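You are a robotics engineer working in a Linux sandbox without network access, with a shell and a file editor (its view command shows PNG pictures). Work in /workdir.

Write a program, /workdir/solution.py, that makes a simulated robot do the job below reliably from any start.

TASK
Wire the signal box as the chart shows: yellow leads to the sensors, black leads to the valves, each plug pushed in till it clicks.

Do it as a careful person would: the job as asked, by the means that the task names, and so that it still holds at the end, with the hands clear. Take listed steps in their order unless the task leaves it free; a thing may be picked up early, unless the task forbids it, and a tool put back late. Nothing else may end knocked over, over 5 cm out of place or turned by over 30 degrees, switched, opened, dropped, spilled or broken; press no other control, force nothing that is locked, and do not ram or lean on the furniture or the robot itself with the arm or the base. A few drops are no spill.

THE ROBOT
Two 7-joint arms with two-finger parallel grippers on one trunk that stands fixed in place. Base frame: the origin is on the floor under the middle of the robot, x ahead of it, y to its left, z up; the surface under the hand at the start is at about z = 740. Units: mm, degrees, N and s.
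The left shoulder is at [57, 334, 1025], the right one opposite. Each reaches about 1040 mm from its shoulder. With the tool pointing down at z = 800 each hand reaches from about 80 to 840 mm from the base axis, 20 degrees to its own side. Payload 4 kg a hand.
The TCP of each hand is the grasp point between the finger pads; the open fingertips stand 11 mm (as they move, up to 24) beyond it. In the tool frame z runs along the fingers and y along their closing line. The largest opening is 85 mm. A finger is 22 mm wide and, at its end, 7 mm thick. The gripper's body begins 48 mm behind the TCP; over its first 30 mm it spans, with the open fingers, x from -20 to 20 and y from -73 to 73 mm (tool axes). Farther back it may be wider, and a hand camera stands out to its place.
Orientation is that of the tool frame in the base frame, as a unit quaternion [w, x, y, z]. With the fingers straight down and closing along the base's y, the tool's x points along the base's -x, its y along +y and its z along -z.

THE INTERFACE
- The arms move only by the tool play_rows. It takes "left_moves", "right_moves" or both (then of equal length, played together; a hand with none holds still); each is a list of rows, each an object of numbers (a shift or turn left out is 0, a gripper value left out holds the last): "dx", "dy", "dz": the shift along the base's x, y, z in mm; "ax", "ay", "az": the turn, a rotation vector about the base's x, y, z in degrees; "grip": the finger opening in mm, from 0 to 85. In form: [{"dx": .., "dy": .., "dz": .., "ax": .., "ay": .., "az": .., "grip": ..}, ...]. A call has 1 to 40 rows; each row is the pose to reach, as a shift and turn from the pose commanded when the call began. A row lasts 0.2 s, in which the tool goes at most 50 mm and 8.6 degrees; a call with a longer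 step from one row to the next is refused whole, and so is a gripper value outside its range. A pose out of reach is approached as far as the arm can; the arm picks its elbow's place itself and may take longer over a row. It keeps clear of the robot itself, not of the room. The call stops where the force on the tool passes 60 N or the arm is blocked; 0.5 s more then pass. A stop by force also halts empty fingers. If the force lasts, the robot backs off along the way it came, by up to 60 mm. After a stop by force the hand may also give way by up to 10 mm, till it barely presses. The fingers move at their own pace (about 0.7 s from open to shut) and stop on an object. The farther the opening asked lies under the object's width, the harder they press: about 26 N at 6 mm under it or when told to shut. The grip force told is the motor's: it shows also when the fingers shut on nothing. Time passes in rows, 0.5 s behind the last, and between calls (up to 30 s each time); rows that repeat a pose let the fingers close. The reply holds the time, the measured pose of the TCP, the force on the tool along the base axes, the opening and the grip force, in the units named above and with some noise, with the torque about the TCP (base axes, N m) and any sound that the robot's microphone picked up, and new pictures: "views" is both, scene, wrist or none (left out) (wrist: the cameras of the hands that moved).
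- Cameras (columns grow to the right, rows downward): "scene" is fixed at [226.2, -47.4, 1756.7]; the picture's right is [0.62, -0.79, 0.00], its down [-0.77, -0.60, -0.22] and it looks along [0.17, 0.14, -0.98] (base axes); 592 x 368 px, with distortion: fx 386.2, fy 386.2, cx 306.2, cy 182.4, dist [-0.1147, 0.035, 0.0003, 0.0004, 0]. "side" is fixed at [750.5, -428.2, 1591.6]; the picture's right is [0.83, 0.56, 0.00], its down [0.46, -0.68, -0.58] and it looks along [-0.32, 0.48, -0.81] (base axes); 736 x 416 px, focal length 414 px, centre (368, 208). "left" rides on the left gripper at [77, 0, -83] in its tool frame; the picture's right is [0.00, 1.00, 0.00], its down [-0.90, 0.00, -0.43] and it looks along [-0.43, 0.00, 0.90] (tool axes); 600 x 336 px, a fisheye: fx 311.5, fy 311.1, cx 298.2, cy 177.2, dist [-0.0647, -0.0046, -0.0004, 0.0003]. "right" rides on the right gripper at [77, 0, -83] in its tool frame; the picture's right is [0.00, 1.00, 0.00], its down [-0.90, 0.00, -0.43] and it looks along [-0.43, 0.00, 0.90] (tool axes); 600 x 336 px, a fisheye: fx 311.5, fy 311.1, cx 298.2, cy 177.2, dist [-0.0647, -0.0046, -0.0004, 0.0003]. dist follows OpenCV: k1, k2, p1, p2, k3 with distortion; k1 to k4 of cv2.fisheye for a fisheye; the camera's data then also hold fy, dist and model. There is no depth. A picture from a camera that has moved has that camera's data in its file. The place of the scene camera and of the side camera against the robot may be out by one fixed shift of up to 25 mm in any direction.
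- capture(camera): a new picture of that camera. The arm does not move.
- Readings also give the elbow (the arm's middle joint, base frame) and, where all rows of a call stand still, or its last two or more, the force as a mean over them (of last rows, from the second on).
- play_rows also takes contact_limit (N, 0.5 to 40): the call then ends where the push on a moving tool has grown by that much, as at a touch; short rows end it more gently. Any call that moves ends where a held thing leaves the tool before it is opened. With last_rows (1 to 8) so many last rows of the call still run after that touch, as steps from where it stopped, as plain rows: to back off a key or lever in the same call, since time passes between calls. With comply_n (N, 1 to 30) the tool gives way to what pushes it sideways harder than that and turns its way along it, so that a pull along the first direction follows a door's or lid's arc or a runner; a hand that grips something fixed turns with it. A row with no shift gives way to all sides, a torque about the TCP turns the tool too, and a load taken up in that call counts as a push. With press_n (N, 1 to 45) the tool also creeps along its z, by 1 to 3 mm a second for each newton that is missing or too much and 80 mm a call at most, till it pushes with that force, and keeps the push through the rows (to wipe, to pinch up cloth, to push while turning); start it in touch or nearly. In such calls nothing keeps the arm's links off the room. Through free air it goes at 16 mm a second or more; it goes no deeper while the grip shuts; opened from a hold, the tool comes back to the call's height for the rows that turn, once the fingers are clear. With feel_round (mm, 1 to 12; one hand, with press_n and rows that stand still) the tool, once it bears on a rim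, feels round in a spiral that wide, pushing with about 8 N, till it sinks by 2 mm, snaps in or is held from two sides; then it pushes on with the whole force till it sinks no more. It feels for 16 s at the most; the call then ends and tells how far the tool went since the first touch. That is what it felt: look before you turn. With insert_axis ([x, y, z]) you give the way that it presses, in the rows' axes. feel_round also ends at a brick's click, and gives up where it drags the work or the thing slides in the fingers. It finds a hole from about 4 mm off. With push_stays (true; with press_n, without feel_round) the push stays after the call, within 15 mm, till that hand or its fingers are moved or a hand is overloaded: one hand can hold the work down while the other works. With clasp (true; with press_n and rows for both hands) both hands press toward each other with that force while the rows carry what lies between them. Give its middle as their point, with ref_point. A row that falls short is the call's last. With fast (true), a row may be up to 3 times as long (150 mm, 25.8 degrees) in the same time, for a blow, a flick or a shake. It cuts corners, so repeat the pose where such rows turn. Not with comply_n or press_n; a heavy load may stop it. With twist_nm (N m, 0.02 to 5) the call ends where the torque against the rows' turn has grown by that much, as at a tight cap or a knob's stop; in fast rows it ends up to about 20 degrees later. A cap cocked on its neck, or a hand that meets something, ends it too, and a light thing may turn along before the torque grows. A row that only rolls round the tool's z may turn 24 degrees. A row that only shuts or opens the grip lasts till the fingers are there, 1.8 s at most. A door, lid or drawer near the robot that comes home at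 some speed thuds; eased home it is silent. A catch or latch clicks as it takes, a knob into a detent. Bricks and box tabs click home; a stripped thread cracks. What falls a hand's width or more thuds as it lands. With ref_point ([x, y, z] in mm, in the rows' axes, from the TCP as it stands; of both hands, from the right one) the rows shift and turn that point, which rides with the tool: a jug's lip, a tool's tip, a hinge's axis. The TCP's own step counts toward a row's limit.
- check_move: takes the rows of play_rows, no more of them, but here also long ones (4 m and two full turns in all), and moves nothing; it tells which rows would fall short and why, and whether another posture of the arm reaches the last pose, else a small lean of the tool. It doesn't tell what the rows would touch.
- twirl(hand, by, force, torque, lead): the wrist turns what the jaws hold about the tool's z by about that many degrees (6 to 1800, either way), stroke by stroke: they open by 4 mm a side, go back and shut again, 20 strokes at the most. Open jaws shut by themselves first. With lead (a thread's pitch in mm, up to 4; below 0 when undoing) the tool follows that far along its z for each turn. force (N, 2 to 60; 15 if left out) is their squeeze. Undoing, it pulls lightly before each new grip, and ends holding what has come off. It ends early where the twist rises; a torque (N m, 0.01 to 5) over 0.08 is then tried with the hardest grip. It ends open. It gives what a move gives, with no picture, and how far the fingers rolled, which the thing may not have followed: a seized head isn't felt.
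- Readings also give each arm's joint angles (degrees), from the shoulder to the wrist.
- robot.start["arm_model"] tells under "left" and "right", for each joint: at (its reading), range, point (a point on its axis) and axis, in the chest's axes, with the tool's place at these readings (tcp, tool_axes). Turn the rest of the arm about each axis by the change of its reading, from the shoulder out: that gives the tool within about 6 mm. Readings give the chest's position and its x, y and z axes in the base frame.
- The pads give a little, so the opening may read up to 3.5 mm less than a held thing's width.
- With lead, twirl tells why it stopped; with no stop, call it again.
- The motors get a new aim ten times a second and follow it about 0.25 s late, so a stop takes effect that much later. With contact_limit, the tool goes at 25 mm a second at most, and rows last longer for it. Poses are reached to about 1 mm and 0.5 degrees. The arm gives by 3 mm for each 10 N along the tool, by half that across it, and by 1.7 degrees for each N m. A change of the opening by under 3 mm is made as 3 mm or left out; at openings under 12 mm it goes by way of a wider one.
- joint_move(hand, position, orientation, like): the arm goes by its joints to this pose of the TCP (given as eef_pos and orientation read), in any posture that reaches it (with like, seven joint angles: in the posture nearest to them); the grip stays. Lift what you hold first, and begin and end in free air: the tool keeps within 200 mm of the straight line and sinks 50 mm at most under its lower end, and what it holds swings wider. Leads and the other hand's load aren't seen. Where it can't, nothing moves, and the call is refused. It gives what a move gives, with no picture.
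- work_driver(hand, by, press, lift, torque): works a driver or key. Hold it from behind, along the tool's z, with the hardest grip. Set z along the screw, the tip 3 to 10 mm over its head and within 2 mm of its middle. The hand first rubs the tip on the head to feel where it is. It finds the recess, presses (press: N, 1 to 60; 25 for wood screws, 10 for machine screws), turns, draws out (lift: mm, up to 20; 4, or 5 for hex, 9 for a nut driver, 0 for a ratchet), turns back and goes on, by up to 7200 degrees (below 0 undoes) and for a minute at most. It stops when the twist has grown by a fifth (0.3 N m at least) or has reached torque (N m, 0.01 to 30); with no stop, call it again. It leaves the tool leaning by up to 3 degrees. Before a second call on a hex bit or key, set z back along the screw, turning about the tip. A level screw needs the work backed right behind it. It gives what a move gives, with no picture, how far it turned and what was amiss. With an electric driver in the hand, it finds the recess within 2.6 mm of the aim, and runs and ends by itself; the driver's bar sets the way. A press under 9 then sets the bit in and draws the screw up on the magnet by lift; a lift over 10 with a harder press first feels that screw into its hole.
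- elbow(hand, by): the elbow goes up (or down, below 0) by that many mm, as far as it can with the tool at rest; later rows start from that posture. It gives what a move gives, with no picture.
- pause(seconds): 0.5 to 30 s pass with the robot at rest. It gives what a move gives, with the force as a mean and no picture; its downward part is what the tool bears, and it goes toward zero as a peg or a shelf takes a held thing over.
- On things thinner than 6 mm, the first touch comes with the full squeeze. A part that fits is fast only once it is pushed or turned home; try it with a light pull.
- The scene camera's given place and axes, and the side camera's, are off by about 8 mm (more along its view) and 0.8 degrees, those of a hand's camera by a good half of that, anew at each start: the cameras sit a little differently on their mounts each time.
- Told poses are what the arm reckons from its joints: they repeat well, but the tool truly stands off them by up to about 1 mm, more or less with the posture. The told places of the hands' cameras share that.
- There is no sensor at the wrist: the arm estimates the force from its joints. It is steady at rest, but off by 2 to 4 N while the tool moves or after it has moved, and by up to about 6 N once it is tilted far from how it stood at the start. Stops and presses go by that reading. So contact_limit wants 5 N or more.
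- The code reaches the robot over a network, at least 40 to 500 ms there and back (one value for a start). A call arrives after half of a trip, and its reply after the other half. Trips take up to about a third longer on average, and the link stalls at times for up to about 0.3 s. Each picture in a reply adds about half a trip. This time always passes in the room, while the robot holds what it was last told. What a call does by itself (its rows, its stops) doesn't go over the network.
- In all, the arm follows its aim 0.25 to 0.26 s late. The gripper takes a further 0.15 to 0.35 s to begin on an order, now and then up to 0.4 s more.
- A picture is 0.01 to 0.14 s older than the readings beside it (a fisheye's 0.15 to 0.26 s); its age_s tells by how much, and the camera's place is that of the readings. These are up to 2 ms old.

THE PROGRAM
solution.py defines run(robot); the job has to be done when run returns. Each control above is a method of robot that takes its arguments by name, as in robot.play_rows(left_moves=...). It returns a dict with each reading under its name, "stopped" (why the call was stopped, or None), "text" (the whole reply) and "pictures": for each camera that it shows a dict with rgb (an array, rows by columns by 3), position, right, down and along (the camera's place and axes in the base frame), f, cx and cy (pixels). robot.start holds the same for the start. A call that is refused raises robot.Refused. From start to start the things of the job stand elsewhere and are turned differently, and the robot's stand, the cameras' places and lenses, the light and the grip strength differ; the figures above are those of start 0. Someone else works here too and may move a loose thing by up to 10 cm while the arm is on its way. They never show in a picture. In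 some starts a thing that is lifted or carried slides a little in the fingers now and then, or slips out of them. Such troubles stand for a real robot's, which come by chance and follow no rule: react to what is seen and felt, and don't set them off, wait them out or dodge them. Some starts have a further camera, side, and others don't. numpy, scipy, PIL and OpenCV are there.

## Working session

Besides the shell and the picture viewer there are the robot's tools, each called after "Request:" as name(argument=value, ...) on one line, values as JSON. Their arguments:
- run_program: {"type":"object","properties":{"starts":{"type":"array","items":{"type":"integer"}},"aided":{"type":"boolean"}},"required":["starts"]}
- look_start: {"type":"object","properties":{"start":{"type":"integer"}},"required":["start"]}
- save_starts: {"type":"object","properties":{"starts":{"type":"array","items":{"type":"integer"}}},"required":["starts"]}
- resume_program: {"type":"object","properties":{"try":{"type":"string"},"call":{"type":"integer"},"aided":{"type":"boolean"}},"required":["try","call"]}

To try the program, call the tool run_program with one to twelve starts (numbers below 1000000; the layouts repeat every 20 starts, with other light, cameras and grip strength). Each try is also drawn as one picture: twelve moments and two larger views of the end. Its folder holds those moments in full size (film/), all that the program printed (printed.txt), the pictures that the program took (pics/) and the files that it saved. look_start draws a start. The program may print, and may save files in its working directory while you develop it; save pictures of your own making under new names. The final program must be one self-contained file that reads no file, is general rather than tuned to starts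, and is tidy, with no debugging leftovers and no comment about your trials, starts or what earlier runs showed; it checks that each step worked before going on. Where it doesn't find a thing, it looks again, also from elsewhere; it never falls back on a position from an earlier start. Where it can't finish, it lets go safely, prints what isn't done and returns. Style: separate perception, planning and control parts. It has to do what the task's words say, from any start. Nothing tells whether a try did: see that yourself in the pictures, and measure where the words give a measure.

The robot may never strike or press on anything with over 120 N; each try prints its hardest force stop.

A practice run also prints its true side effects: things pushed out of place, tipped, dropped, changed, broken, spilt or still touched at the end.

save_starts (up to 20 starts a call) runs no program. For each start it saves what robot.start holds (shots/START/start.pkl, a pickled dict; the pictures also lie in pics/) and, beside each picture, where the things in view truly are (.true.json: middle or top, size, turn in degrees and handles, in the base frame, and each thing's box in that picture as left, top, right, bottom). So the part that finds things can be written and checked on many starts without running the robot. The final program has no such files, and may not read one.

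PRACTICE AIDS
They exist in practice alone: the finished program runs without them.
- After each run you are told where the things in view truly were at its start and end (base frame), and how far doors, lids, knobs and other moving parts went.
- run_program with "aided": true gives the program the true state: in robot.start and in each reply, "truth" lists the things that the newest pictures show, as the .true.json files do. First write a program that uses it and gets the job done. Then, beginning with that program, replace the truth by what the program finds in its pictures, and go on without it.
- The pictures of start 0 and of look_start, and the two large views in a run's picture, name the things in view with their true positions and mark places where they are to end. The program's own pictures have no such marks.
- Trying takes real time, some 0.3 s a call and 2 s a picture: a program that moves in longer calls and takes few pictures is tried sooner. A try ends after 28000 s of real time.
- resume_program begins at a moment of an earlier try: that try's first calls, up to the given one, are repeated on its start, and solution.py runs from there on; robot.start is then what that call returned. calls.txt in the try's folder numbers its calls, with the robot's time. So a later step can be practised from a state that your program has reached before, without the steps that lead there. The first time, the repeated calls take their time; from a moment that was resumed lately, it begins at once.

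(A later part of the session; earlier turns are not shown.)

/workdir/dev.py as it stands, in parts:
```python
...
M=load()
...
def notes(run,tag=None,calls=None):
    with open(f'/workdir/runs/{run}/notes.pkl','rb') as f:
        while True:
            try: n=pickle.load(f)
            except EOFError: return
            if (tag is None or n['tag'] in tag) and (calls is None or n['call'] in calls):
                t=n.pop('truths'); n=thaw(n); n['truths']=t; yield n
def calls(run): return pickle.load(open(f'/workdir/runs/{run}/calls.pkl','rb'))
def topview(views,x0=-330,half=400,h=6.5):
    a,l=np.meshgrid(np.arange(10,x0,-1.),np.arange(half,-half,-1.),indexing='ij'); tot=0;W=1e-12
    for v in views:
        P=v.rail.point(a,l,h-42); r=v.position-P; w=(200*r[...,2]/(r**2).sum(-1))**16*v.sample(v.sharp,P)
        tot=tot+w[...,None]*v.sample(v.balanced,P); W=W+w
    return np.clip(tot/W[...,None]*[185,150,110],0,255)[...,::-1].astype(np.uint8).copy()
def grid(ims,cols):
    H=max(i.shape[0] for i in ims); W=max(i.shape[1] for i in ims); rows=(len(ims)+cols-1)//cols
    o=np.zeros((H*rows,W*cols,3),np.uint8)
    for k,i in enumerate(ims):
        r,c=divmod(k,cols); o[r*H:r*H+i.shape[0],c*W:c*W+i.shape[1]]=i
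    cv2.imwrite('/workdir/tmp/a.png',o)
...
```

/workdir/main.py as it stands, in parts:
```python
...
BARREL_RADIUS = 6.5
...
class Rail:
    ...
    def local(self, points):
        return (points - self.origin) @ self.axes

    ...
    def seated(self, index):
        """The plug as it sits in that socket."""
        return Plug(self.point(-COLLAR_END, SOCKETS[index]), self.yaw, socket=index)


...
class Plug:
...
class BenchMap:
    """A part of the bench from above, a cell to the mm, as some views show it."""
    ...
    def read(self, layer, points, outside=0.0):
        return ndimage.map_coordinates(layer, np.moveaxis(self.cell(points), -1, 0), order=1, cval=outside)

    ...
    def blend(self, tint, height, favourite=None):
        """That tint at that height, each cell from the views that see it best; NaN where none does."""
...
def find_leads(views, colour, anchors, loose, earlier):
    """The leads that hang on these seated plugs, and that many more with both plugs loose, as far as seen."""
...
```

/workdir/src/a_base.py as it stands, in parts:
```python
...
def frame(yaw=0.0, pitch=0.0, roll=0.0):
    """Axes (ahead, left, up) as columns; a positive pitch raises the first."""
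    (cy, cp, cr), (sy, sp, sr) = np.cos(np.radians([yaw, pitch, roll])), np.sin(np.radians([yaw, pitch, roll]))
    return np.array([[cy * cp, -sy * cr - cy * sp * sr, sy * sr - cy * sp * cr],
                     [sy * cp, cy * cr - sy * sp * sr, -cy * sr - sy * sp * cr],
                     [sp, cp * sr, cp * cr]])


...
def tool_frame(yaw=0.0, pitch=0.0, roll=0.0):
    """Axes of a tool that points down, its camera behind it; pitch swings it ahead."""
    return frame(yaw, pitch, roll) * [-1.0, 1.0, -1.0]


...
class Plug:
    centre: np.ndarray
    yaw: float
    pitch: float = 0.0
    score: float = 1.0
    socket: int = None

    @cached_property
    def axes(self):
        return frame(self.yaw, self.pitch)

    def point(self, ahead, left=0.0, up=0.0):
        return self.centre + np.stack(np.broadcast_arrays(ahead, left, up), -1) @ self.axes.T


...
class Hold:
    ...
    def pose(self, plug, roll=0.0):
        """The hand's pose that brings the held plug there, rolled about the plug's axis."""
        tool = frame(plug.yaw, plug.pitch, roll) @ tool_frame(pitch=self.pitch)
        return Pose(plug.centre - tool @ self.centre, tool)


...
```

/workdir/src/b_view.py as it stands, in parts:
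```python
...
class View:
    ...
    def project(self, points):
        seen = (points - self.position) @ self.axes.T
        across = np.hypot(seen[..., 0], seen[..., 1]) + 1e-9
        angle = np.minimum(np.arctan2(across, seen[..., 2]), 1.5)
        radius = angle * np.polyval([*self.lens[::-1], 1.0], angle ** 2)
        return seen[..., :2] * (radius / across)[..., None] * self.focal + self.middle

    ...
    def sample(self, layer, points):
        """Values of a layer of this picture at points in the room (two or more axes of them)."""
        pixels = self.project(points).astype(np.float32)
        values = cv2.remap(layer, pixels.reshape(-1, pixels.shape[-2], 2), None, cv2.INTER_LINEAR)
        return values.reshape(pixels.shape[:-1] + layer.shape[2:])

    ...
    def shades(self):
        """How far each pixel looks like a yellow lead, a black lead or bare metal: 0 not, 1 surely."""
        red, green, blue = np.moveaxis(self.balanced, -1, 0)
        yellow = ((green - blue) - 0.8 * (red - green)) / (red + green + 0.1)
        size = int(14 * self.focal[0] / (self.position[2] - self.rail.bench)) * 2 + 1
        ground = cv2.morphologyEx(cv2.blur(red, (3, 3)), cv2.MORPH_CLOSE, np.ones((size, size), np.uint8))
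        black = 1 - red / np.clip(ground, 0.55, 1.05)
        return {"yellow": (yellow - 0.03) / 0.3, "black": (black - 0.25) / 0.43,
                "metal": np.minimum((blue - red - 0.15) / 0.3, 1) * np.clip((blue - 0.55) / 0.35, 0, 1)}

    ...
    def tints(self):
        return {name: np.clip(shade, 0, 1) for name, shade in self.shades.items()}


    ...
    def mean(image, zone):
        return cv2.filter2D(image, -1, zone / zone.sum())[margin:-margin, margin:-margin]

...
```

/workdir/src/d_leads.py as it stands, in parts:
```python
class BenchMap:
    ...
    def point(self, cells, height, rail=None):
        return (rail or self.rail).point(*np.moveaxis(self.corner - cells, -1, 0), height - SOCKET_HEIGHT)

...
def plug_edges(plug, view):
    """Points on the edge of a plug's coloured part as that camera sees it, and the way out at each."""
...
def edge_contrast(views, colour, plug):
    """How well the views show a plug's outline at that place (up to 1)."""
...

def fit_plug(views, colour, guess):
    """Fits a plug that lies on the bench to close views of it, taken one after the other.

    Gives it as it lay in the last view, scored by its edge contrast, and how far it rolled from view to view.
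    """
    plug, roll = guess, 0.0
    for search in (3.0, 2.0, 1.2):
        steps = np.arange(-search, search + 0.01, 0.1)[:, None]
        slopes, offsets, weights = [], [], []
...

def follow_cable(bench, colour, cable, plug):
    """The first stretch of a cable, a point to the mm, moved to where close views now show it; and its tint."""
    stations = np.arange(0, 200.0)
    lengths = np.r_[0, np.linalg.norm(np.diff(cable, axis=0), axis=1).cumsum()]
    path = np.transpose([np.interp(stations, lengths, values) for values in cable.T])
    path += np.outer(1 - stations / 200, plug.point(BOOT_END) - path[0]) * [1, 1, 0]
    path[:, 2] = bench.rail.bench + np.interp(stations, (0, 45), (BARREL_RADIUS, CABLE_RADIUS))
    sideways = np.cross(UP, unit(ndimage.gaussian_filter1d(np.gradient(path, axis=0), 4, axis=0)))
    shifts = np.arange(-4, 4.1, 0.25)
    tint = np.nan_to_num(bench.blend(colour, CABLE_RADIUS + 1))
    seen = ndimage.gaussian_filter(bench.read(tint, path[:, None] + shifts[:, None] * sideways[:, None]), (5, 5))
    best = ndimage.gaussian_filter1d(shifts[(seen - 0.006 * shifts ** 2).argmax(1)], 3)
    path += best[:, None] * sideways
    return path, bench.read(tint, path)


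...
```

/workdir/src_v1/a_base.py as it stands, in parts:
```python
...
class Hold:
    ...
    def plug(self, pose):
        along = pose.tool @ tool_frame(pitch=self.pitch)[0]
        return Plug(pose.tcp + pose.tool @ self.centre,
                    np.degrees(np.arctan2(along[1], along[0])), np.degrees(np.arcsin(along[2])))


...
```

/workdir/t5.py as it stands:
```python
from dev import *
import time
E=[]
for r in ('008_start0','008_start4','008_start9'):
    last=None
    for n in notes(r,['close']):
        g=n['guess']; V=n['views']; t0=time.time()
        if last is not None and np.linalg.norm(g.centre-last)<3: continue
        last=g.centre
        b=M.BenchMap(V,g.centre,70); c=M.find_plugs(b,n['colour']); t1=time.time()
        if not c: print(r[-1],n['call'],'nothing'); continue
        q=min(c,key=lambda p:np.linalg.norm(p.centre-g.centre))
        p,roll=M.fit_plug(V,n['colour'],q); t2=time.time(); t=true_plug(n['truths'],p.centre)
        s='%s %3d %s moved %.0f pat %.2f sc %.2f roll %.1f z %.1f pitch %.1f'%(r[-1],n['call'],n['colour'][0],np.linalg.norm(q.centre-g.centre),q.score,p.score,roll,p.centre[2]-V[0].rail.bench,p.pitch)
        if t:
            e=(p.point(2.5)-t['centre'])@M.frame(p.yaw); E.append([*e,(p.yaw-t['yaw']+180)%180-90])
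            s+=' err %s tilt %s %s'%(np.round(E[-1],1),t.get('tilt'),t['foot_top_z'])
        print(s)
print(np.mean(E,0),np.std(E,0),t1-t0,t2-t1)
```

```bash
cd /workdir; cat runs/008_start9/log.txt; ls runs/008_start9 | head -30; cat runs/008_start9/printed.txt | head -50
```

```text
 10 left 0.74 68 [680.6 -109.5 781.9] 0.08
 21 right 0.74 62 [680.7 -110.1 782.2] 0.05
 22 [([(0, 5), (1, 7), (2, 4), (3, 6), (9, 11), (10, 12), (8, 13)], np.float32(0.3816042)), ([(0, 5), (1, 7), (2, 4), (3, 6), (9, 11), (10, 12), (8, 13)], np.float32(0.35341597))]
 26 STEP yellow [-41.2 76.5 -35.8] 20.08 1.59 to 6 right
 32 down [0.0 0.3 0.1] [-0.7 0.2 0.2] pitch 2.92 0.97
 33 width 12.90
 39 push 6 (0, 0) roll 4 over 6 short -0.20 force 11.86 snap
 46 STEP yellow [-50.0 132.0 -35.5] 20.08 1.58 to 3 left
 52 down [-0.2 -0.2 0.2] [0.7 -0.8 0.1] pitch 3.09 0.80
 53 width 12.90
 59 push 3 (0, 0) roll -4 over 6 short -1.07 force 10.51 snap
 66 STEP yellow [-48.0 252.0 -35.5] 10.08 1.46 to 2 left
 72 down [0.0 0.4 0.2] [1.1 0.8 0.3] pitch 1.63 0.21
 73 width 12.90
 78 push 2 (0, 0) roll 0 over 4 short -0.14 force 10.10 snap
 85 STEP yellow [-63.0 75.0 -35.5] -29.92 1.53 to 4 left
 91 down [0.8 -0.1 -0.1] [0.6 0.8 0.0] pitch 7.46 1.41
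 92 width 12.90
 97 push 4 (0, 0) roll -4 over 4 short 0.59 force 10.81 snap
104 STEP yellow [-31.0 375.0 -35.5] -9.92 1.53 to 0 left
110 down [0.3 -0.0 -0.1] [0.3 0.3 -1.4] pitch -2.03 0.01
111 width 12.90
116 push 0 (0, 0) roll 0 over 4 short -0.38 force 8.78 snap
123 STEP yellow [-23.0 257.0 -35.5] -9.92 1.25 to 5 left
129 down [0.3 0.3 0.5] [0.2 -0.3 0.9] pitch 6.80 3.14
130 width 12.90
136 push 5 (0, 0) roll -8 over 6 short -1.24 force 11.29 snap
143 STEP yellow [-129.1 -52.5 -35.8] -19.92 1.51 to 7 right
149 down [0.3 1.4 9.2] [-4.3 1.3 15.8] pitch 1.76 0.37
150 width 4.30
152 TROUBLE the fingers did not close on the barrel
156 STEP yellow [-129.1 -51.5 -35.8] -19.92 1.52 to 7 right
162 down [0.1 2.9 7.3] [-4.2 1.5 13.5] pitch 2.56 0.30
163 width 12.10
169 push 7 (0, 0) roll 4 over 6 short 4.69 force 21.53 
171 stopped stopped in row 4 (right hand): the held thing left the tool; the commanded pose is now the measured one
178 push 7 (0, 2) roll 4 over 14 short -7.61 force 12.98 
187 push 7 (0, -2) roll 4 over 14 short -7.51 force 14.74 
196 push 7 (2, 0) roll 4 over 14 short -7.81 force 12.74 
205 push 7 (-2, 0) roll 4 over 14 short -7.51 force 13.25 
213 STEP black [-128.1 -78.5 -35.8] -9.92 1.61 to 10 right
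219 down [-0.1 -0.3 3.3] [-2.4 -0.4 6.4] pitch -0.67 0.00
220 width 12.90
226 push 10 (0, 0) roll 0 over 6 short -0.56 force 11.81 snap
233 STEP black [-93.0 -199.5 -35.8] -9.92 1.25 to 12 right
239 down [0.3 0.3 2.3] [-1.1 0.1 4.5] pitch -5.17 0.42
240 width 12.90
243 push 12 (0, 0) roll 0 over 0 short 11.77 force 20.89 
246 push 12 (0, 2) roll 0 over 2 short 7.57 force 21.12 
248 push 12 (0, -2) roll 0 over 0 short 10.17 force 22.87 
251 push 12 (2, 0) roll 0 over 2 short 6.07 force 19.56 
255 push 12 (-2, 0) roll 0 over 4 short 2.67 force 14.59 snap
262 STEP yellow [-24.1 -15.5 -35.8] 0.08 1.36 to 7 right
268 down [0.4 0.3 2.2] [-1.3 -1.2 2.8] pitch 1.39 0.42
269 width 12.90
272 push 7 (0, 0) roll 4 over 0 short 9.22 force 20.25 
276 push 7 (0, 2) roll 4 over 4 short 0.62 force 9.36 snap
283 STEP yellow [-20.0 12.0 -35.5] -9.92 1.14 to 1 left
289 HEARD pop
289 down [0.6 -0.6 1.8] [2.2 5.4 -6.8] pitch 10.39 6.49
290 width 0.00
292 TROUBLE the fingers did not close on the barrel
296 STEP yellow [-23.1 -28.5 -35.8] -9.92 1.24 to 1 right
302 down [0.9 0.7 3.7] [-4.1 1.2 9.6] pitch 8.30 10.82
303 width 11.30
304 stopped stopped in row 3 (right hand): the held thing left the tool; the commanded pose is now the measured one
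314 push 1 (0, 0) roll 20 over 14 short -6.89 force 8.82 
323 push 1 (0, 2) roll 20 over 14 short -6.79 force 12.36 
332 push 1 (0, -2) roll 20 over 14 short -6.89 force 11.62 
341 push 1 (2, 0) roll 20 over 14 short -6.79 force 13.44 
350 push 1 (-2, 0) roll 20 over 14 short -6.98 force 15.14 
354 TROUBLE the right hand does not get where it is sent
359 STEP yellow [-23.1 -29.5 -35.8] -9.92 1.33 to 1 right
365 down [0.5 -0.0 3.6] [0.0 -1.7 2.2] pitch 9.49 10.08
366 width 12.50
367 stopped stopped in row 29 (right hand): the held thing left the tool; the commanded pose is now the measured one
376 push 1 (0, 0) roll 20 over 14 short -7.49 force 10.58 
385 push 1 (0, 2) roll 20 over 14 short -7.29 force 10.98 
394 push 1 (0, -2) roll 20 over 14 short -7.38 force 13.02 
403 push 1 (2, 0) roll 20 over 14 short -7.49 force 12.20 
412 push 1 (-2, 0) roll 20 over 14 short -7.28 force 12.04 
420 STEP yellow [-67.0 294.0 -35.5] 60.08 1.65 to 1 left
426 down [-0.2 -0.0 -0.3] [0.5 -0.6 -1.3] pitch 1.33 0.00
427 width 12.90
432 push 1 (0, 0) roll 0 over 4 short -0.03 force 9.39 snap
439 STEP black [-138.9 -258.5 -35.8] 10.08 1.61 to 13 right
445 down [-0.4 -0.3 0.2] [0.8 0.5 0.1] pitch -2.29 0.04
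446 width 12.90
451 push 13 (0, 0) roll 0 over 4 short -0.63 force 9.98 snap
458 STEP black [-131.0 -224.5 -35.8] 40.08 1.26 to 8 right
464 down [1.9 0.3 7.6] [-1.0 0.9 10.3] pitch -1.46 0.88
465 width 13.70
466 HEARD pop
475 push 8 (0, 0) roll 4 over 14 short -4.32 force 23.21 
484 push 8 (0, 2) roll 4 over 14 short -4.52 force 22.51 
492 push 8 (0, -2) roll 4 over 12 short -4.32 force 19.00 
501 push 8 (2, 0) roll 4 over 14 short -4.22 force 21.00 
509 push 8 (-2, 0) roll 4 over 12 short -4.52 force 20.30 
517 STEP black [-137.0 -194.0 -35.5] 70.08 1.22 to 8 left
521 TROUBLE the left hand does not get where it is sent
525 STEP black [-137.0 -194.0 -35.5] 70.08 1.20 to 8 left
529 TROUBLE the left hand does not get where it is sent
533 STEP black [-137.0 -194.0 -35.5] 70.08 1.22 to 8 left
537 TROUBLE the left hand does not get where it is sent
calls.pkl
calls.txt
film
film.png
log.txt
notes.pkl
pics
printed.txt
solution.py
time 1443.7 snaps 11 troubles 6
```

View /workdir/runs/008_start9/film.png

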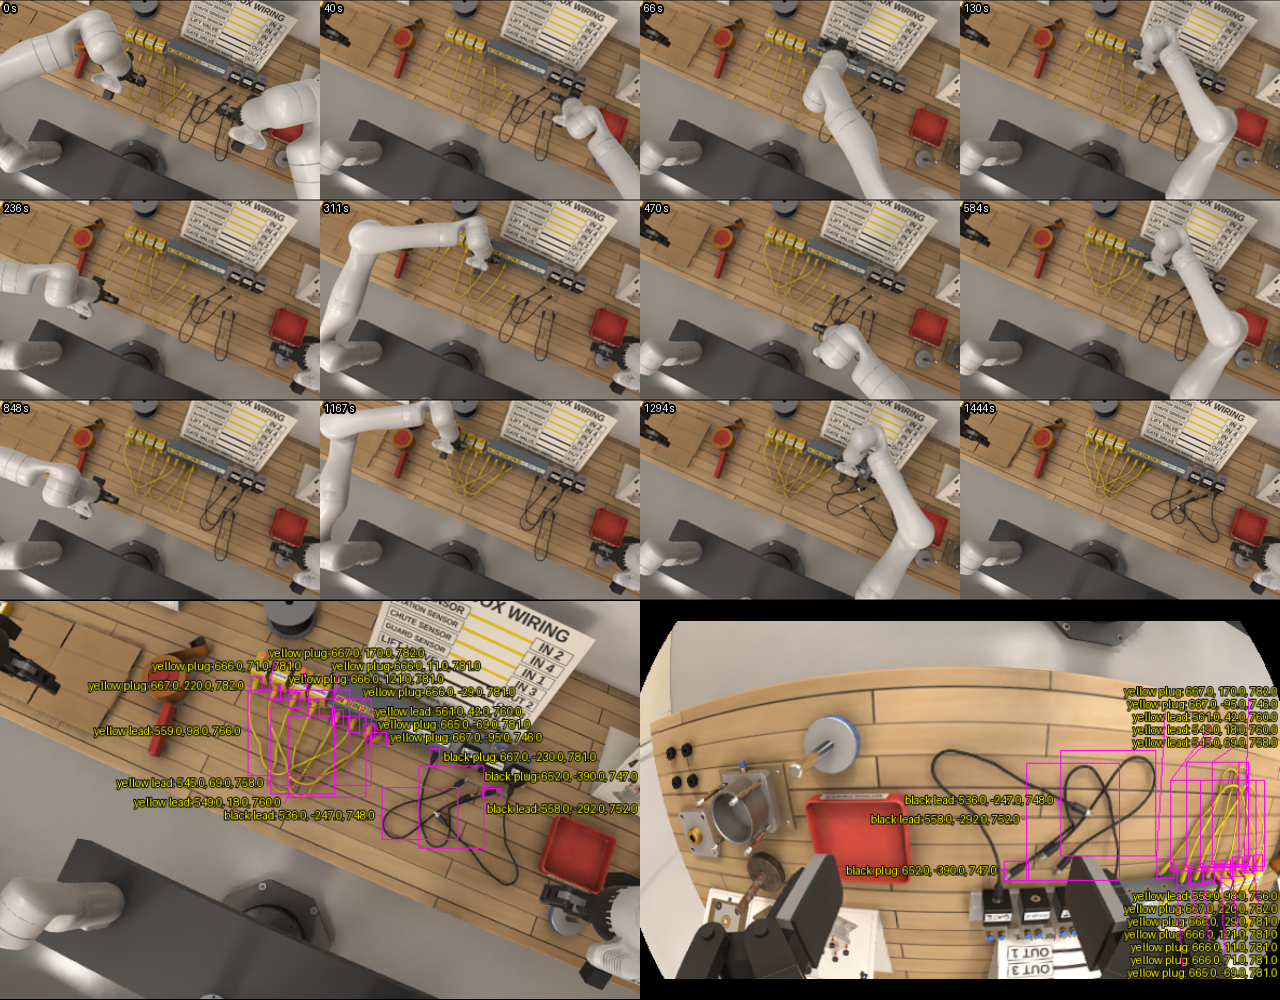

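```bash
cd /workdir; cat exp/e3.py; python - <<'E'
from dev import *
C=calls('008_start9')
print(C[38]['text']); print(C[38].keys()); print(C[170]['text']); print(C[170]['stopped'])
E
```

```text
def run(robot):
    robot=_Rec(robot); arms=Arms(robot)
    rail=Rail(np.array([580.5,-9.6,782.4]),0.); arms.rail={h:rail for h in HANDS}
    arms.park("right"); h="left"
    def tp():
        return [(*map(int,t["centre"]),t["tilt"]) for t in arms.reading.get("truth") or [] if "plug" in t["name"] and t["centre"][2]>760]
    p=Plug(np.array([549,242,746.9]),-5); p=Plug(p.point(-2.5),-5); hold=grasp_hold(p,rail,0); g=hold.pose(p)
    arms.go({h:arms.over(h,g.shifted(40*UP))},20); arms.play({h:[g]},step=6); arms.play({h:[g]},0,rest=6)
    A=rail.axes[:,0]; first=True
    for up,pitch,left in ((0,0,0),(3,0,0),(-3,0,0),(-4.5,0,0),(0,5,0),(0,-5,0),(0,0,3),(-2,-8,0),(5,0,0)):
        s=rail.seated(1); q=Plug(s.centre,0,pitch); q=Plug(q.centre+(s.point(PIN_END-4)-q.point(PIN_END-4))+[0,left,up],0,pitch)
        home=hold.pose(q); before=home.shifted(-14*A)
        arms.go({h:[g.shifted(36*UP)]*first+[before]},step=10); first=False
        arms.play({h:[before]},rest=2); idle=arms.force(h); arms.heard=""; out=[]
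        for over in (-4,0,3,6,9):
            arms.play({h:[home.shifted(over*A)]},step=2.5,rest=2); F=arms.force(h)-idle
            out.append("%d: s%.1f F%s"%(over,(home.tcp-arms.pose(h).tcp)@A,np.round(F).astype(int).tolist()))
            if arms.heard or F[0]<-15: break
        print((up,pitch,left),"plain",out[0],out[-1],arms.heard)
        if not arms.heard:
            arms.play({h:[home.shifted(-11*A)]},step=3,rest=1); t=arms.reading["time"]
            arms.play({h:[arms.aim[h]]},rest=2,press_n=16,feel_round=5,insert_axis=[1,0,0],views="wrist")
            print("  feel t%.1f"%(arms.reading["time"]-t),np.round(arms.pose(h).tcp-home.tcp,1),np.round(arms.force(h)-idle),arms.heard,tp(),(arms.reading["stopped"] or "")[:150],flush=True)
            log(arms.reading["text"])
            arms.aim[h]=arms.pose(h)
        arms.play({h:[arms.aim[h].shifted(-22*A)]},step=3,rest=1)
        arms.play({h:[hold.pose(s).shifted(-20*A)]},step=3,rest=2,views="wrist"); print("  out",arms.opening(h),tp(),flush=True)
time: 129.9
left_eef_pos: [419.7, 480.6, 1080.2]
left_orientation: [0.0, 0.001, 1.0, -0.001]
left_wrist_force: [-0.9, 0.6, 0.2]
left_mean force: [-0.92, 0.52, 0.23]
left_torque: [-0.06, -0.14, 0.24]
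left_width: 85.0
left_grip_force: 0.0
left_joint angles: [-73.3, 36.7, -91.1, 86.3, 36.6, 93.6, 164.7]
left_elbow: [119.0, 569.1, 1365.9]
right_eef_pos: [661.7, -71.3, 802.0]
right_orientation: [0.02, -0.001, 0.999, 0.034]
right_wrist_force: [-13.7, -3.0, 3.8]
right_mean force: [-13.72, -3.0, 3.98]
right_torque: [-0.1, -0.23, -0.02]
right_width: 12.9
right_grip_force: 23.0
right_joint angles: [3.4, 66.7, -50.4, 57.9, 46.6, 69.0, 134.1]
right_elbow: [444.0, -315.0, 1196.1]
right joints allow a turn about the tool's z of: [350.0, -40.0]
chest position: [-0.3, -0.3, 1024.9]
chest axes: [[1.0, 0.0, 0.0003], [0.0, 1.0, 0.0001], [-0.0003, -0.0001, 1.0]]
heard: snap
dict_keys(['stopped', 'text', 'time', 'left_eef_pos', 'left_orientation', 'left_wrist_force', 'left_mean force', 'left_torque', 'left_width', 'left_grip_force', 'left_joint angles', 'left_elbow', 'right_eef_pos', 'right_orientation', 'right_wrist_force', 'right_mean force', 'right_torque', 'right_width', 'right_grip_force', 'right_joint angles', 'right_elbow', "right joints allow a turn about the tool's z of", 'chest position', 'chest axes', 'heard', 'truth', 'args'])
time: 551.5
left_eef_pos: [420.5, 479.5, 1080.4]
left_orientation: [0.0, -0.002, 1.0, -0.002]
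left_wrist_force: [-0.4, 0.1, 1.3]
left_torque: [0.03, -0.09, 0.21]
left_width: 85.0
left_grip_force: 0.2
left_joint angles: [-68.8, 50.8, -108.5, 86.4, 49.9, 106.4, 149.5]
left_elbow: [164.0, 634.9, 1296.0]
right_eef_pos: [655.5, -112.7, 806.2]
right_orientation: [0.02, 0.001, 0.999, 0.036]
right_wrist_force: [-1.4, -1.4, 1.0]
right_torque: [0.19, -0.19, 0.07]
right_width: 0.0
right_grip_force: 17.0
right_joint angles: [-3.1, 65.8, -54.7, 64.0, 49.9, 68.4, 133.2]
right_elbow: [440.8, -359.1, 1202.2]
right joints allow a turn about the tool's z of: [360.0, -50.0]
chest position: [0.1, 0.2, 1024.9]
chest axes: [[1.0, 0.0, 0.0], [0.0, 1.0, 0.0], [0.0, 0.0, 1.0]]
stopped in row 4 (right hand): the held thing left the tool; the commanded pose is now the measured one
stopped in row 4 (right hand): the held thing left the tool; the commanded pose is now the measured one
```

```bash
cd /workdir; python - <<'E'
import re
p='src/a_base.py'; s=open(p).read()
s=s.replace('''    centre: np.ndarray
    yaw: float
    pitch: float = 0.0
    score: float = 1.0
    socket: int = None

    @cached_property
    def axes(self):
        return frame(self.yaw, self.pitch)
''','''    centre: np.ndarray
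    yaw: float
    score: float = 1.0
    socket: int = None

    @cached_property
    def axes(self):
        return frame(self.yaw)
''')
s=s.replace("tool = frame(plug.yaw, plug.pitch, roll) @ tool_frame(pitch=self.pitch)","tool = frame(plug.yaw, roll=roll) @ tool_frame(pitch=self.pitch)")
open(p,'w').write(s)
p='src/b_view.py'; s=open(p).read()
s=s.replace('''        black = 1 - red / np.clip(ground, 0.55, 1.05)
        return {"yellow": (yellow - 0.03) / 0.3, "black": (black - 0.25) / 0.43,
''','''        dark = 1 - red / np.clip(ground, 0.55, 1.05)
        grey = cv2.blur(blue - red, (3, 3)) / (cv2.blur(blue + red, (3, 3)) + 0.02)     # shadows keep the bench's hue
        return {"yellow": (yellow - 0.03) / 0.3, "black": (dark - 0.25) / 0.43 * np.clip((grey - 0.02) / 0.07, 0, 1),
''')
open(p,'w').write(s)
E
cat > t9.py <<'E'
from dev import *
ims=[]
for r,c in(('008_start9',236),('008_start0',230),('008_start4',100),('008_start9',461)):
    n=next(notes(r,['close'],[c])); v=n['views'][0]; c=v.project(n['guess'].centre).astype(int)
    cr=lambda L:L[max(c[1]-75,0):c[1]+75,c[0]-75:c[0]+75][::-1,::-1]
    ims.append(cv2.resize(cr(255*(v.rgb[...,::-1]/255)**.7).astype(np.uint8),None,fx=2,fy=2))
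    ims.append(np.dstack([cv2.resize(255*cr(v.tints['black']),None,fx=2,fy=2).astype(np.uint8)]*3))
for r,c in(('008_start9',233),('008_start0',227),('008_start4',97),('008_start9',458)):
    n=next(notes(r,['survey'],[c])); b=M.BenchMap(n['views'])
    ims.append(np.dstack([(255*np.nan_to_num(b.blend('black',4),nan=.3))[:300,560:860].astype(np.uint8)]*3))
grid(ims,4)
E
python t9.py
```

```text
(no output)
```

View /workdir/tmp/a.png

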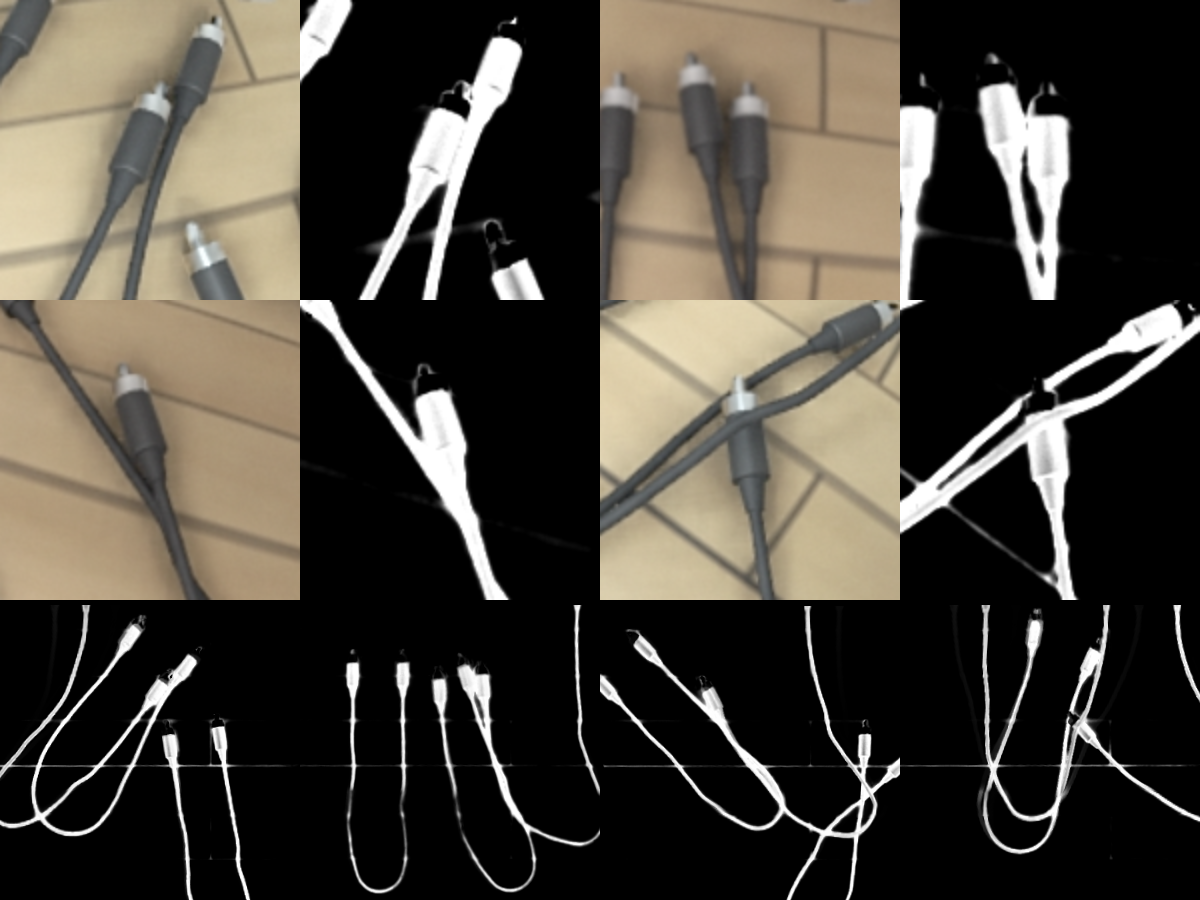

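```bash
cd /workdir; python - <<'E'
p='src/b_view.py'; s=open(p).read()
s=s.replace("np.clip((grey - 0.02) / 0.07, 0, 1)","np.clip((grey - 0.04) / 0.08, 0, 1)")
open(p,'w').write(s)
p='src/d_leads.py'; s=open(p).read()
a=s.index('def fit_plug('); b=s.index('def follow_cable(')
s=s[:a]+'''def settle_plug(views, colour, plug):
    """Moves a plug that lies on the bench onto the nearest edges in close views, taken one after the other.

    Gives it as it lay in the last view, scored by its edge contrast, and how far it rolled from view to view.
    """
    roll = 0.0
    for search in (3.0, 2.0, 1.2):
        steps = np.arange(-search, search + 0.01, 0.1)[:, None]
        slopes, offsets, weights = [], [], []
        for age, view in enumerate(reversed(views)):
            then = replace(plug, centre=plug.point(0.0, -age * roll))
            points, out = plug_edges(then, view)
            drop = np.subtract(*(view.sample(view.shades[colour], points + (steps + gap)[..., None] * out)
                                 for gap in (-0.6, 0.6)))
            drop *= np.exp(-(steps / search) ** 2 / 4)
            crest = np.maximum(drop - 0.7 * drop.max(0), 0) + 1e-9
            offsets.append((crest * steps).sum(0) / crest.sum(0))
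            weights.append(np.clip(drop.max(0) / 0.4, 0, 1) ** 2)
            way, lever = out @ plug.axes, np.radians((points - then.centre) @ plug.axes[:, 0])
            slopes.append(np.c_[way, lever * way[:, 1], -age * way[:, 1], np.ones(len(way))])
        slopes, offsets, weights = np.vstack(slopes), np.hstack(offsets), np.hstack(weights)
        # The unknowns: the shift along the plug's axes, its turn, its roll, and how much the edges are blurred out.
        usual = np.array([0, 0, views[0].rail.bench + BARREL_RADIUS - plug.centre[2], 0, -roll, 0])
        stiffness = 0.7 / np.array([10, 10, 0.6, 20, 0.3, 0.5])
        change = optimize.least_squares(lambda x: np.r_[weights * (slopes @ x - offsets), stiffness * (x - usual)],
                                        np.zeros(6), loss="cauchy", f_scale=0.4).x
        plug = Plug(plug.point(*change[:3]), plug.yaw + change[3])
        roll += change[4]
    score = np.mean([edge_contrast([view], colour, replace(plug, centre=plug.point(0.0, -age * roll)))
                     for age, view in enumerate(reversed(views))])
    return replace(plug, score=score), abs(roll)


def fit_plug(views, colour, guess):
    """The best that settle_plug makes of some places round a guess."""
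    starts = [Plug(guess.point(ahead), guess.yaw + turn) for ahead in (0, -4, 4) for turn in (0, -12, 12, -24, 24)]
    return max((settle_plug(views, colour, start) for start in starts), key=lambda fit: fit[0].score - 0.05 * fit[1])


'''+s[b:]
open(p,'w').write(s)
E
sed -i "s/ z %.1f pitch %.1f'/ z %.1f'/; s/,p.pitch)/)/" t5.py; python t5.py
```

```text
0  29 y moved 0 pat 1.26 sc 0.86 roll 0.0 z 6.5 err [-0.4  1.1  0.9  0.8] tilt 90 [740.0, 753.0]
0  49 y moved 0 pat 1.22 sc 0.66 roll 0.0 z 7.7 err [-1.8  0.1  0.9  1.5] tilt 90 [739.0, 754.0]
0  77 y moved 1 pat 1.68 sc 0.87 roll 0.0 z 6.5 err [-0.   0.5 -0.1  1.2] tilt 90 [740.0, 753.0]
0  97 y moved 1 pat 1.64 sc 0.87 roll 0.0 z 6.5 err [-0.2  1.4 -0.1  1.5] tilt 90 [738.0, 755.0]
0 117 y moved 1 pat 1.74 sc 0.90 roll 0.1 z 6.4 err [-0.3  0.1  0.8 -0.2] tilt 90 [740.0, 753.0]
0 137 y moved 2 pat 1.68 sc 0.87 roll 0.0 z 6.5 err [-1.2  0.6 -0.1 -0.7] tilt 90 [739.0, 754.0]
0 156 y moved 2 pat 1.59 sc 0.85 roll 0.2 z 6.8 err [-0.5  0.1  0.9 -0.1] tilt 90 [740.0, 753.0]
0 176 y moved 2 pat 0.90 sc 0.52 roll 0.1 z 6.8 err [-0.   0.1  1.2 -0.2] tilt 90 [739.0, 754.0]
0 191 y moved 1 pat 1.60 sc 0.83 roll 0.0 z 6.5 err [-0.3  1.  -0.1 -0.3] tilt 90 [740.0, 753.0]
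0 210 b moved 2 pat 1.64 sc 0.81 roll 0.1 z 6.3
0 230 b moved 1 pat 1.50 sc 0.78 roll 0.1 z 6.0
4  29 y moved 2 pat 1.66 sc 0.86 roll 0.1 z 6.4 err [-0.8 -0.1  0.7  0.6] tilt 90 [740.0, 753.0]
4  48 y moved 2 pat 1.33 sc 0.86 roll 0.0 z 8.0 err [-0.4  0.4  1.4  0.8] tilt 90 [739.0, 754.0]
4  73 b moved 3 pat 1.70 sc 0.92 roll 0.1 z 6.0
4  93 b moved 10 pat 0.79 sc 0.34 roll 0.0 z 5.1
4 100 b moved 10 pat 1.63 sc 0.70 roll 0.1 z 6.3
4 107 b moved 6 pat 1.57 sc 0.70 roll 0.0 z 8.5
4 139 b moved 3 pat 1.64 sc 0.93 roll 0.1 z 6.6
4 159 b moved 1 pat 1.61 sc 0.88 roll 0.1 z 6.7 err [ 0.3  1.1 -0.3  0.5] tilt 90 [740.0, 753.0]
9  29 y moved 1 pat 1.62 sc 0.87 roll 0.1 z 6.2 err [-0.5  0.   0.4  1. ] tilt 90 [740.0, 753.0]
9  49 y moved 0 pat 1.61 sc 0.89 roll 0.0 z 6.5 err [-0.6  1.  -0.6  0.9] tilt 90 [740.0, 753.0]
9  69 y moved 1 pat 1.56 sc 0.89 roll 0.1 z 7.1 err [-0.9  0.8  1.   0. ] tilt 90 [740.0, 753.0]
9  88 y moved 0 pat 1.67 sc 0.89 roll 0.1 z 7.7 err [-2.1  0.4  0.6  0. ] tilt 90 [739.0, 754.0]
9 107 y moved 0 pat 1.62 sc 0.91 roll 0.1 z 6.4 err [-1.3  0.7  0.3 -0.1] tilt 90 [740.0, 753.0]
9 126 y moved 2 pat 1.29 sc 0.81 roll 0.1 z 6.3 err [-0.3  1.  -0.9  0.4] tilt 90 [739.0, 754.0]
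9 146 y moved 1 pat 1.65 sc 0.88 roll 0.2 z 6.7 err [ 0.2  0.4  0.9 -0.2] tilt 90 [740.0, 753.0]
9 216 b moved 1 pat 1.68 sc 0.95 roll 0.1 z 6.4 err [ 0.4 -0.6  0.6  0.4] tilt 90 [740.0, 753.0]
9 236 b moved 3 pat 1.34 sc 0.74 roll 0.0 z 6.5 err [-0.5  0.2  0.8  0.3] tilt 90 [739.0, 754.0]
9 265 y moved 2 pat 1.48 sc 0.86 roll 0.0 z 8.7 err [-1.7 -0.2  1.9  0.6] tilt 90 [740.0, 753.0]
9 286 y moved 1 pat 1.21 sc 0.75 roll 0.0 z 8.1 err [-1.5  1.1  1.  -0.1] tilt 90 [740.0, 753.0]
9 299 y moved 2 pat 1.27 sc 0.75 roll 0.1 z 6.9 err [-0.  -0.1  0.1  0.8] tilt 90 [740.0, 753.0]
9 423 y moved 1 pat 1.60 sc 0.79 roll 0.1 z 7.0 err [-0.7  1.4 -0.1  3.2] tilt 89 [738.0, 756.0]
9 442 b moved 1 pat 1.66 sc 0.91 roll 0.0 z 6.5
9 461 b moved 2 pat 1.36 sc 0.76 roll 0.0 z 6.5
[-0.60475054  0.50386433  0.48043221  0.50042235] [0.64742526 0.52456566 0.64308245 0.78017656] 0.14047527313232422 0.39391517639160156
```

```bash
cd /workdir; python - <<'E'
from dev import *
import collections
for r in ('008_start0','008_start4','008_start9','010_start0','010_start1','010_start2'):
    try: C=calls(r)
    except Exception as e: print(r,e); continue
    seen=set()
    for c in C:
        for t in c.get('truth') or []:
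            if 'plug' in t['name'] and t['centre'][2]<775: seen.add((*map(int,t['centre']),t['tilt']))
    print(r,collections.Counter((s[2],s[3]) for s in seen))
E
```

```text
008_start0 Counter({(747, 90): 27, (746, 90): 23, (747, 88): 6, (750, 76): 5, (747, 89): 3, (747, 86): 2, (747, 91): 2, (747, 87): 2, (747, 94): 1, (770, 123): 1, (750, 75): 1, (747, 92): 1})
008_start4 Counter({(747, 90): 60, (746, 90): 8, (747, 94): 1})
008_start9 Counter({(747, 90): 45, (746, 90): 37, (747, 89): 3, (748, 85): 2, (746, 91): 2, (747, 91): 2, (747, 88): 1, (749, 89): 1, (748, 84): 1, (748, 86): 1, (767, 130): 1, (747, 87): 1})
010_start0 [Errno 2] No such file or directory: '/workdir/runs/010_start0/calls.pkl'
010_start1 [Errno 2] No such file or directory: '/workdir/runs/010_start1/calls.pkl'
010_start2 [Errno 2] No such file or directory: '/workdir/runs/010_start2/calls.pkl'
```

```bash
cd /workdir; cat >> dev.py <<'E'
def drawleads(views,leads,x0=-330,half=450,label=''):
    im=topview(views,x0,half); r=views[0].rail
    def px(P): q=r.local(P); return np.stack([half-q[...,1],10-q[...,0]],-1).round().astype(np.int32)
    for i,l in enumerate(leads):
        col=[(0,0,255),(0,160,0),(255,0,0),(255,0,255),(255,255,0),(0,100,255),(255,255,255)][i%7]
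        for u in px(l.cable)[::2]: cv2.circle(im,tuple(u.tolist()),1,col,-1)
        for p in l.plugs:
            a,b=px(p.point(np.array([0,30.]))); cv2.line(im,tuple(a.tolist()),tuple(b.tolist()),col,1)
        cv2.putText(im,'%.0f'%l.doubt,tuple(px(l.cable[len(l.cable)//2]).tolist()),0,.45,col,1)
    cv2.putText(im,label,(3,im.shape[0]-5),0,.5,(0,0,0),1)
    return im
E
cat > t10.py <<'E'
from dev import *
import time
ims=[]
r=sys.argv[1]; a,b=int(sys.argv[2]),int(sys.argv[3]); earlier={c:[] for c in M.COLOURS}
for k,n in enumerate(notes(r,['survey'])):
    if k>=b: break
    V=n['views']; out=[]; t0=time.time()
    for c in M.COLOURS:
        L=n['leads'][c]; cnt=[sum(p is not None and p.socket is not None for p in l) for l in L]
        anchors=[V[0].rail.seated(p.socket) for l,m in zip(L,cnt) if m==1 for p in l if p is not None and p.socket is not None]
        loose=sum(m==0 for m in cnt)
        f=M.find_leads(V,c,anchors,loose,earlier[c]) if anchors or loose else []
        earlier[c]=f or earlier[c]; out+=f
        print(n['call'],c,len(anchors),loose,'->',[round(l.doubt,1) for l in f],end=' | ')
    print('%.1fs'%(time.time()-t0))
    if k>=a: ims.append(cv2.resize(drawleads(V,out,label=str(n['call'])),None,fx=.8,fy=.8,interpolation=cv2.INTER_AREA))
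grid(ims,2)
E
python t10.py 008_start9 0 16 >tmp/o.txt; cat tmp/o.txt; python t10.py 008_start9 6 16 >/dev/null
```

```text
26 yellow 0 4 -> [np.float64(7.2), np.float64(6.8), np.float64(7.3), np.float64(7.6)] | 26 black 0 3 -> [np.float64(8.0), np.float64(8.3), np.float64(8.0)] | 9.8s
46 yellow 1 3 -> [np.float64(6.6), np.float64(7.5), np.float64(8.0), np.float64(8.0)] | 46 black 0 3 -> [np.float64(7.6), np.float64(7.7), np.float64(8.1)] | 8.1s
66 yellow 0 3 -> [np.float64(7.7), np.float64(6.6), np.float64(7.4)] | 66 black 0 3 -> [np.float64(7.6), np.float64(7.8), np.float64(7.9)] | 7.7s
85 yellow 1 2 -> [np.float64(6.5), np.float64(6.6), np.float64(7.8)] | 85 black 0 3 -> [np.float64(7.9), np.float64(8.2), np.float64(7.7)] | 5.8s
104 yellow 0 2 -> [np.float64(6.7), np.float64(7.8)] | 104 black 0 3 -> [np.float64(8.1), np.float64(8.0), np.float64(7.6)] | 5.9s
123 yellow 1 1 -> [np.float64(6.7), np.float64(6.6)] | 123 black 0 3 -> [np.float64(8.1), np.float64(7.7), np.float64(8.0)] | 7.2s
143 yellow 0 1 -> [np.float64(6.7)] | 143 black 0 3 -> [np.float64(8.1), np.float64(7.5), np.float64(8.0)] | 6.2s
156 yellow 0 1 -> [np.float64(6.6)] | 156 black 0 3 -> [np.float64(8.0), np.float64(8.3), np.float64(8.0)] | 4.2s
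213 yellow 0 1 -> [np.float64(6.8)] | 213 black 0 3 -> [np.float64(8.0), np.float64(8.5), np.float64(8.0)] | 6.2s
233 yellow 0 1 -> [np.float64(6.9)] | 233 black 1 2 -> [np.float64(11.3), np.float64(7.9), np.float64(6.9)] | 4.8s
262 yellow 0 1 -> [np.float64(7.1)] | 262 black 0 2 -> [np.float64(8.4), np.float64(7.8)] | 4.4s
283 yellow 1 0 -> [np.float64(7.7)] | 283 black 0 2 -> [np.float64(8.2), np.float64(8.0)] | 3.8s
296 yellow 1 0 -> [np.float64(20.5)] | 296 black 0 2 -> [np.float64(8.1), np.float64(8.1)] | 3.5s
359 yellow 1 0 -> [np.float64(17.8)] | 359 black 0 2 -> [np.float64(8.5), np.float64(8.1)] | 3.8s
420 yellow 1 0 -> [np.float64(9.7)] | 420 black 0 2 -> [np.float64(8.6), np.float64(7.8)] | 5.6s
439 yellow 0 0 -> [] | 439 black 0 2 -> [np.float64(7.9), np.float64(8.5)] | 3.0s
```

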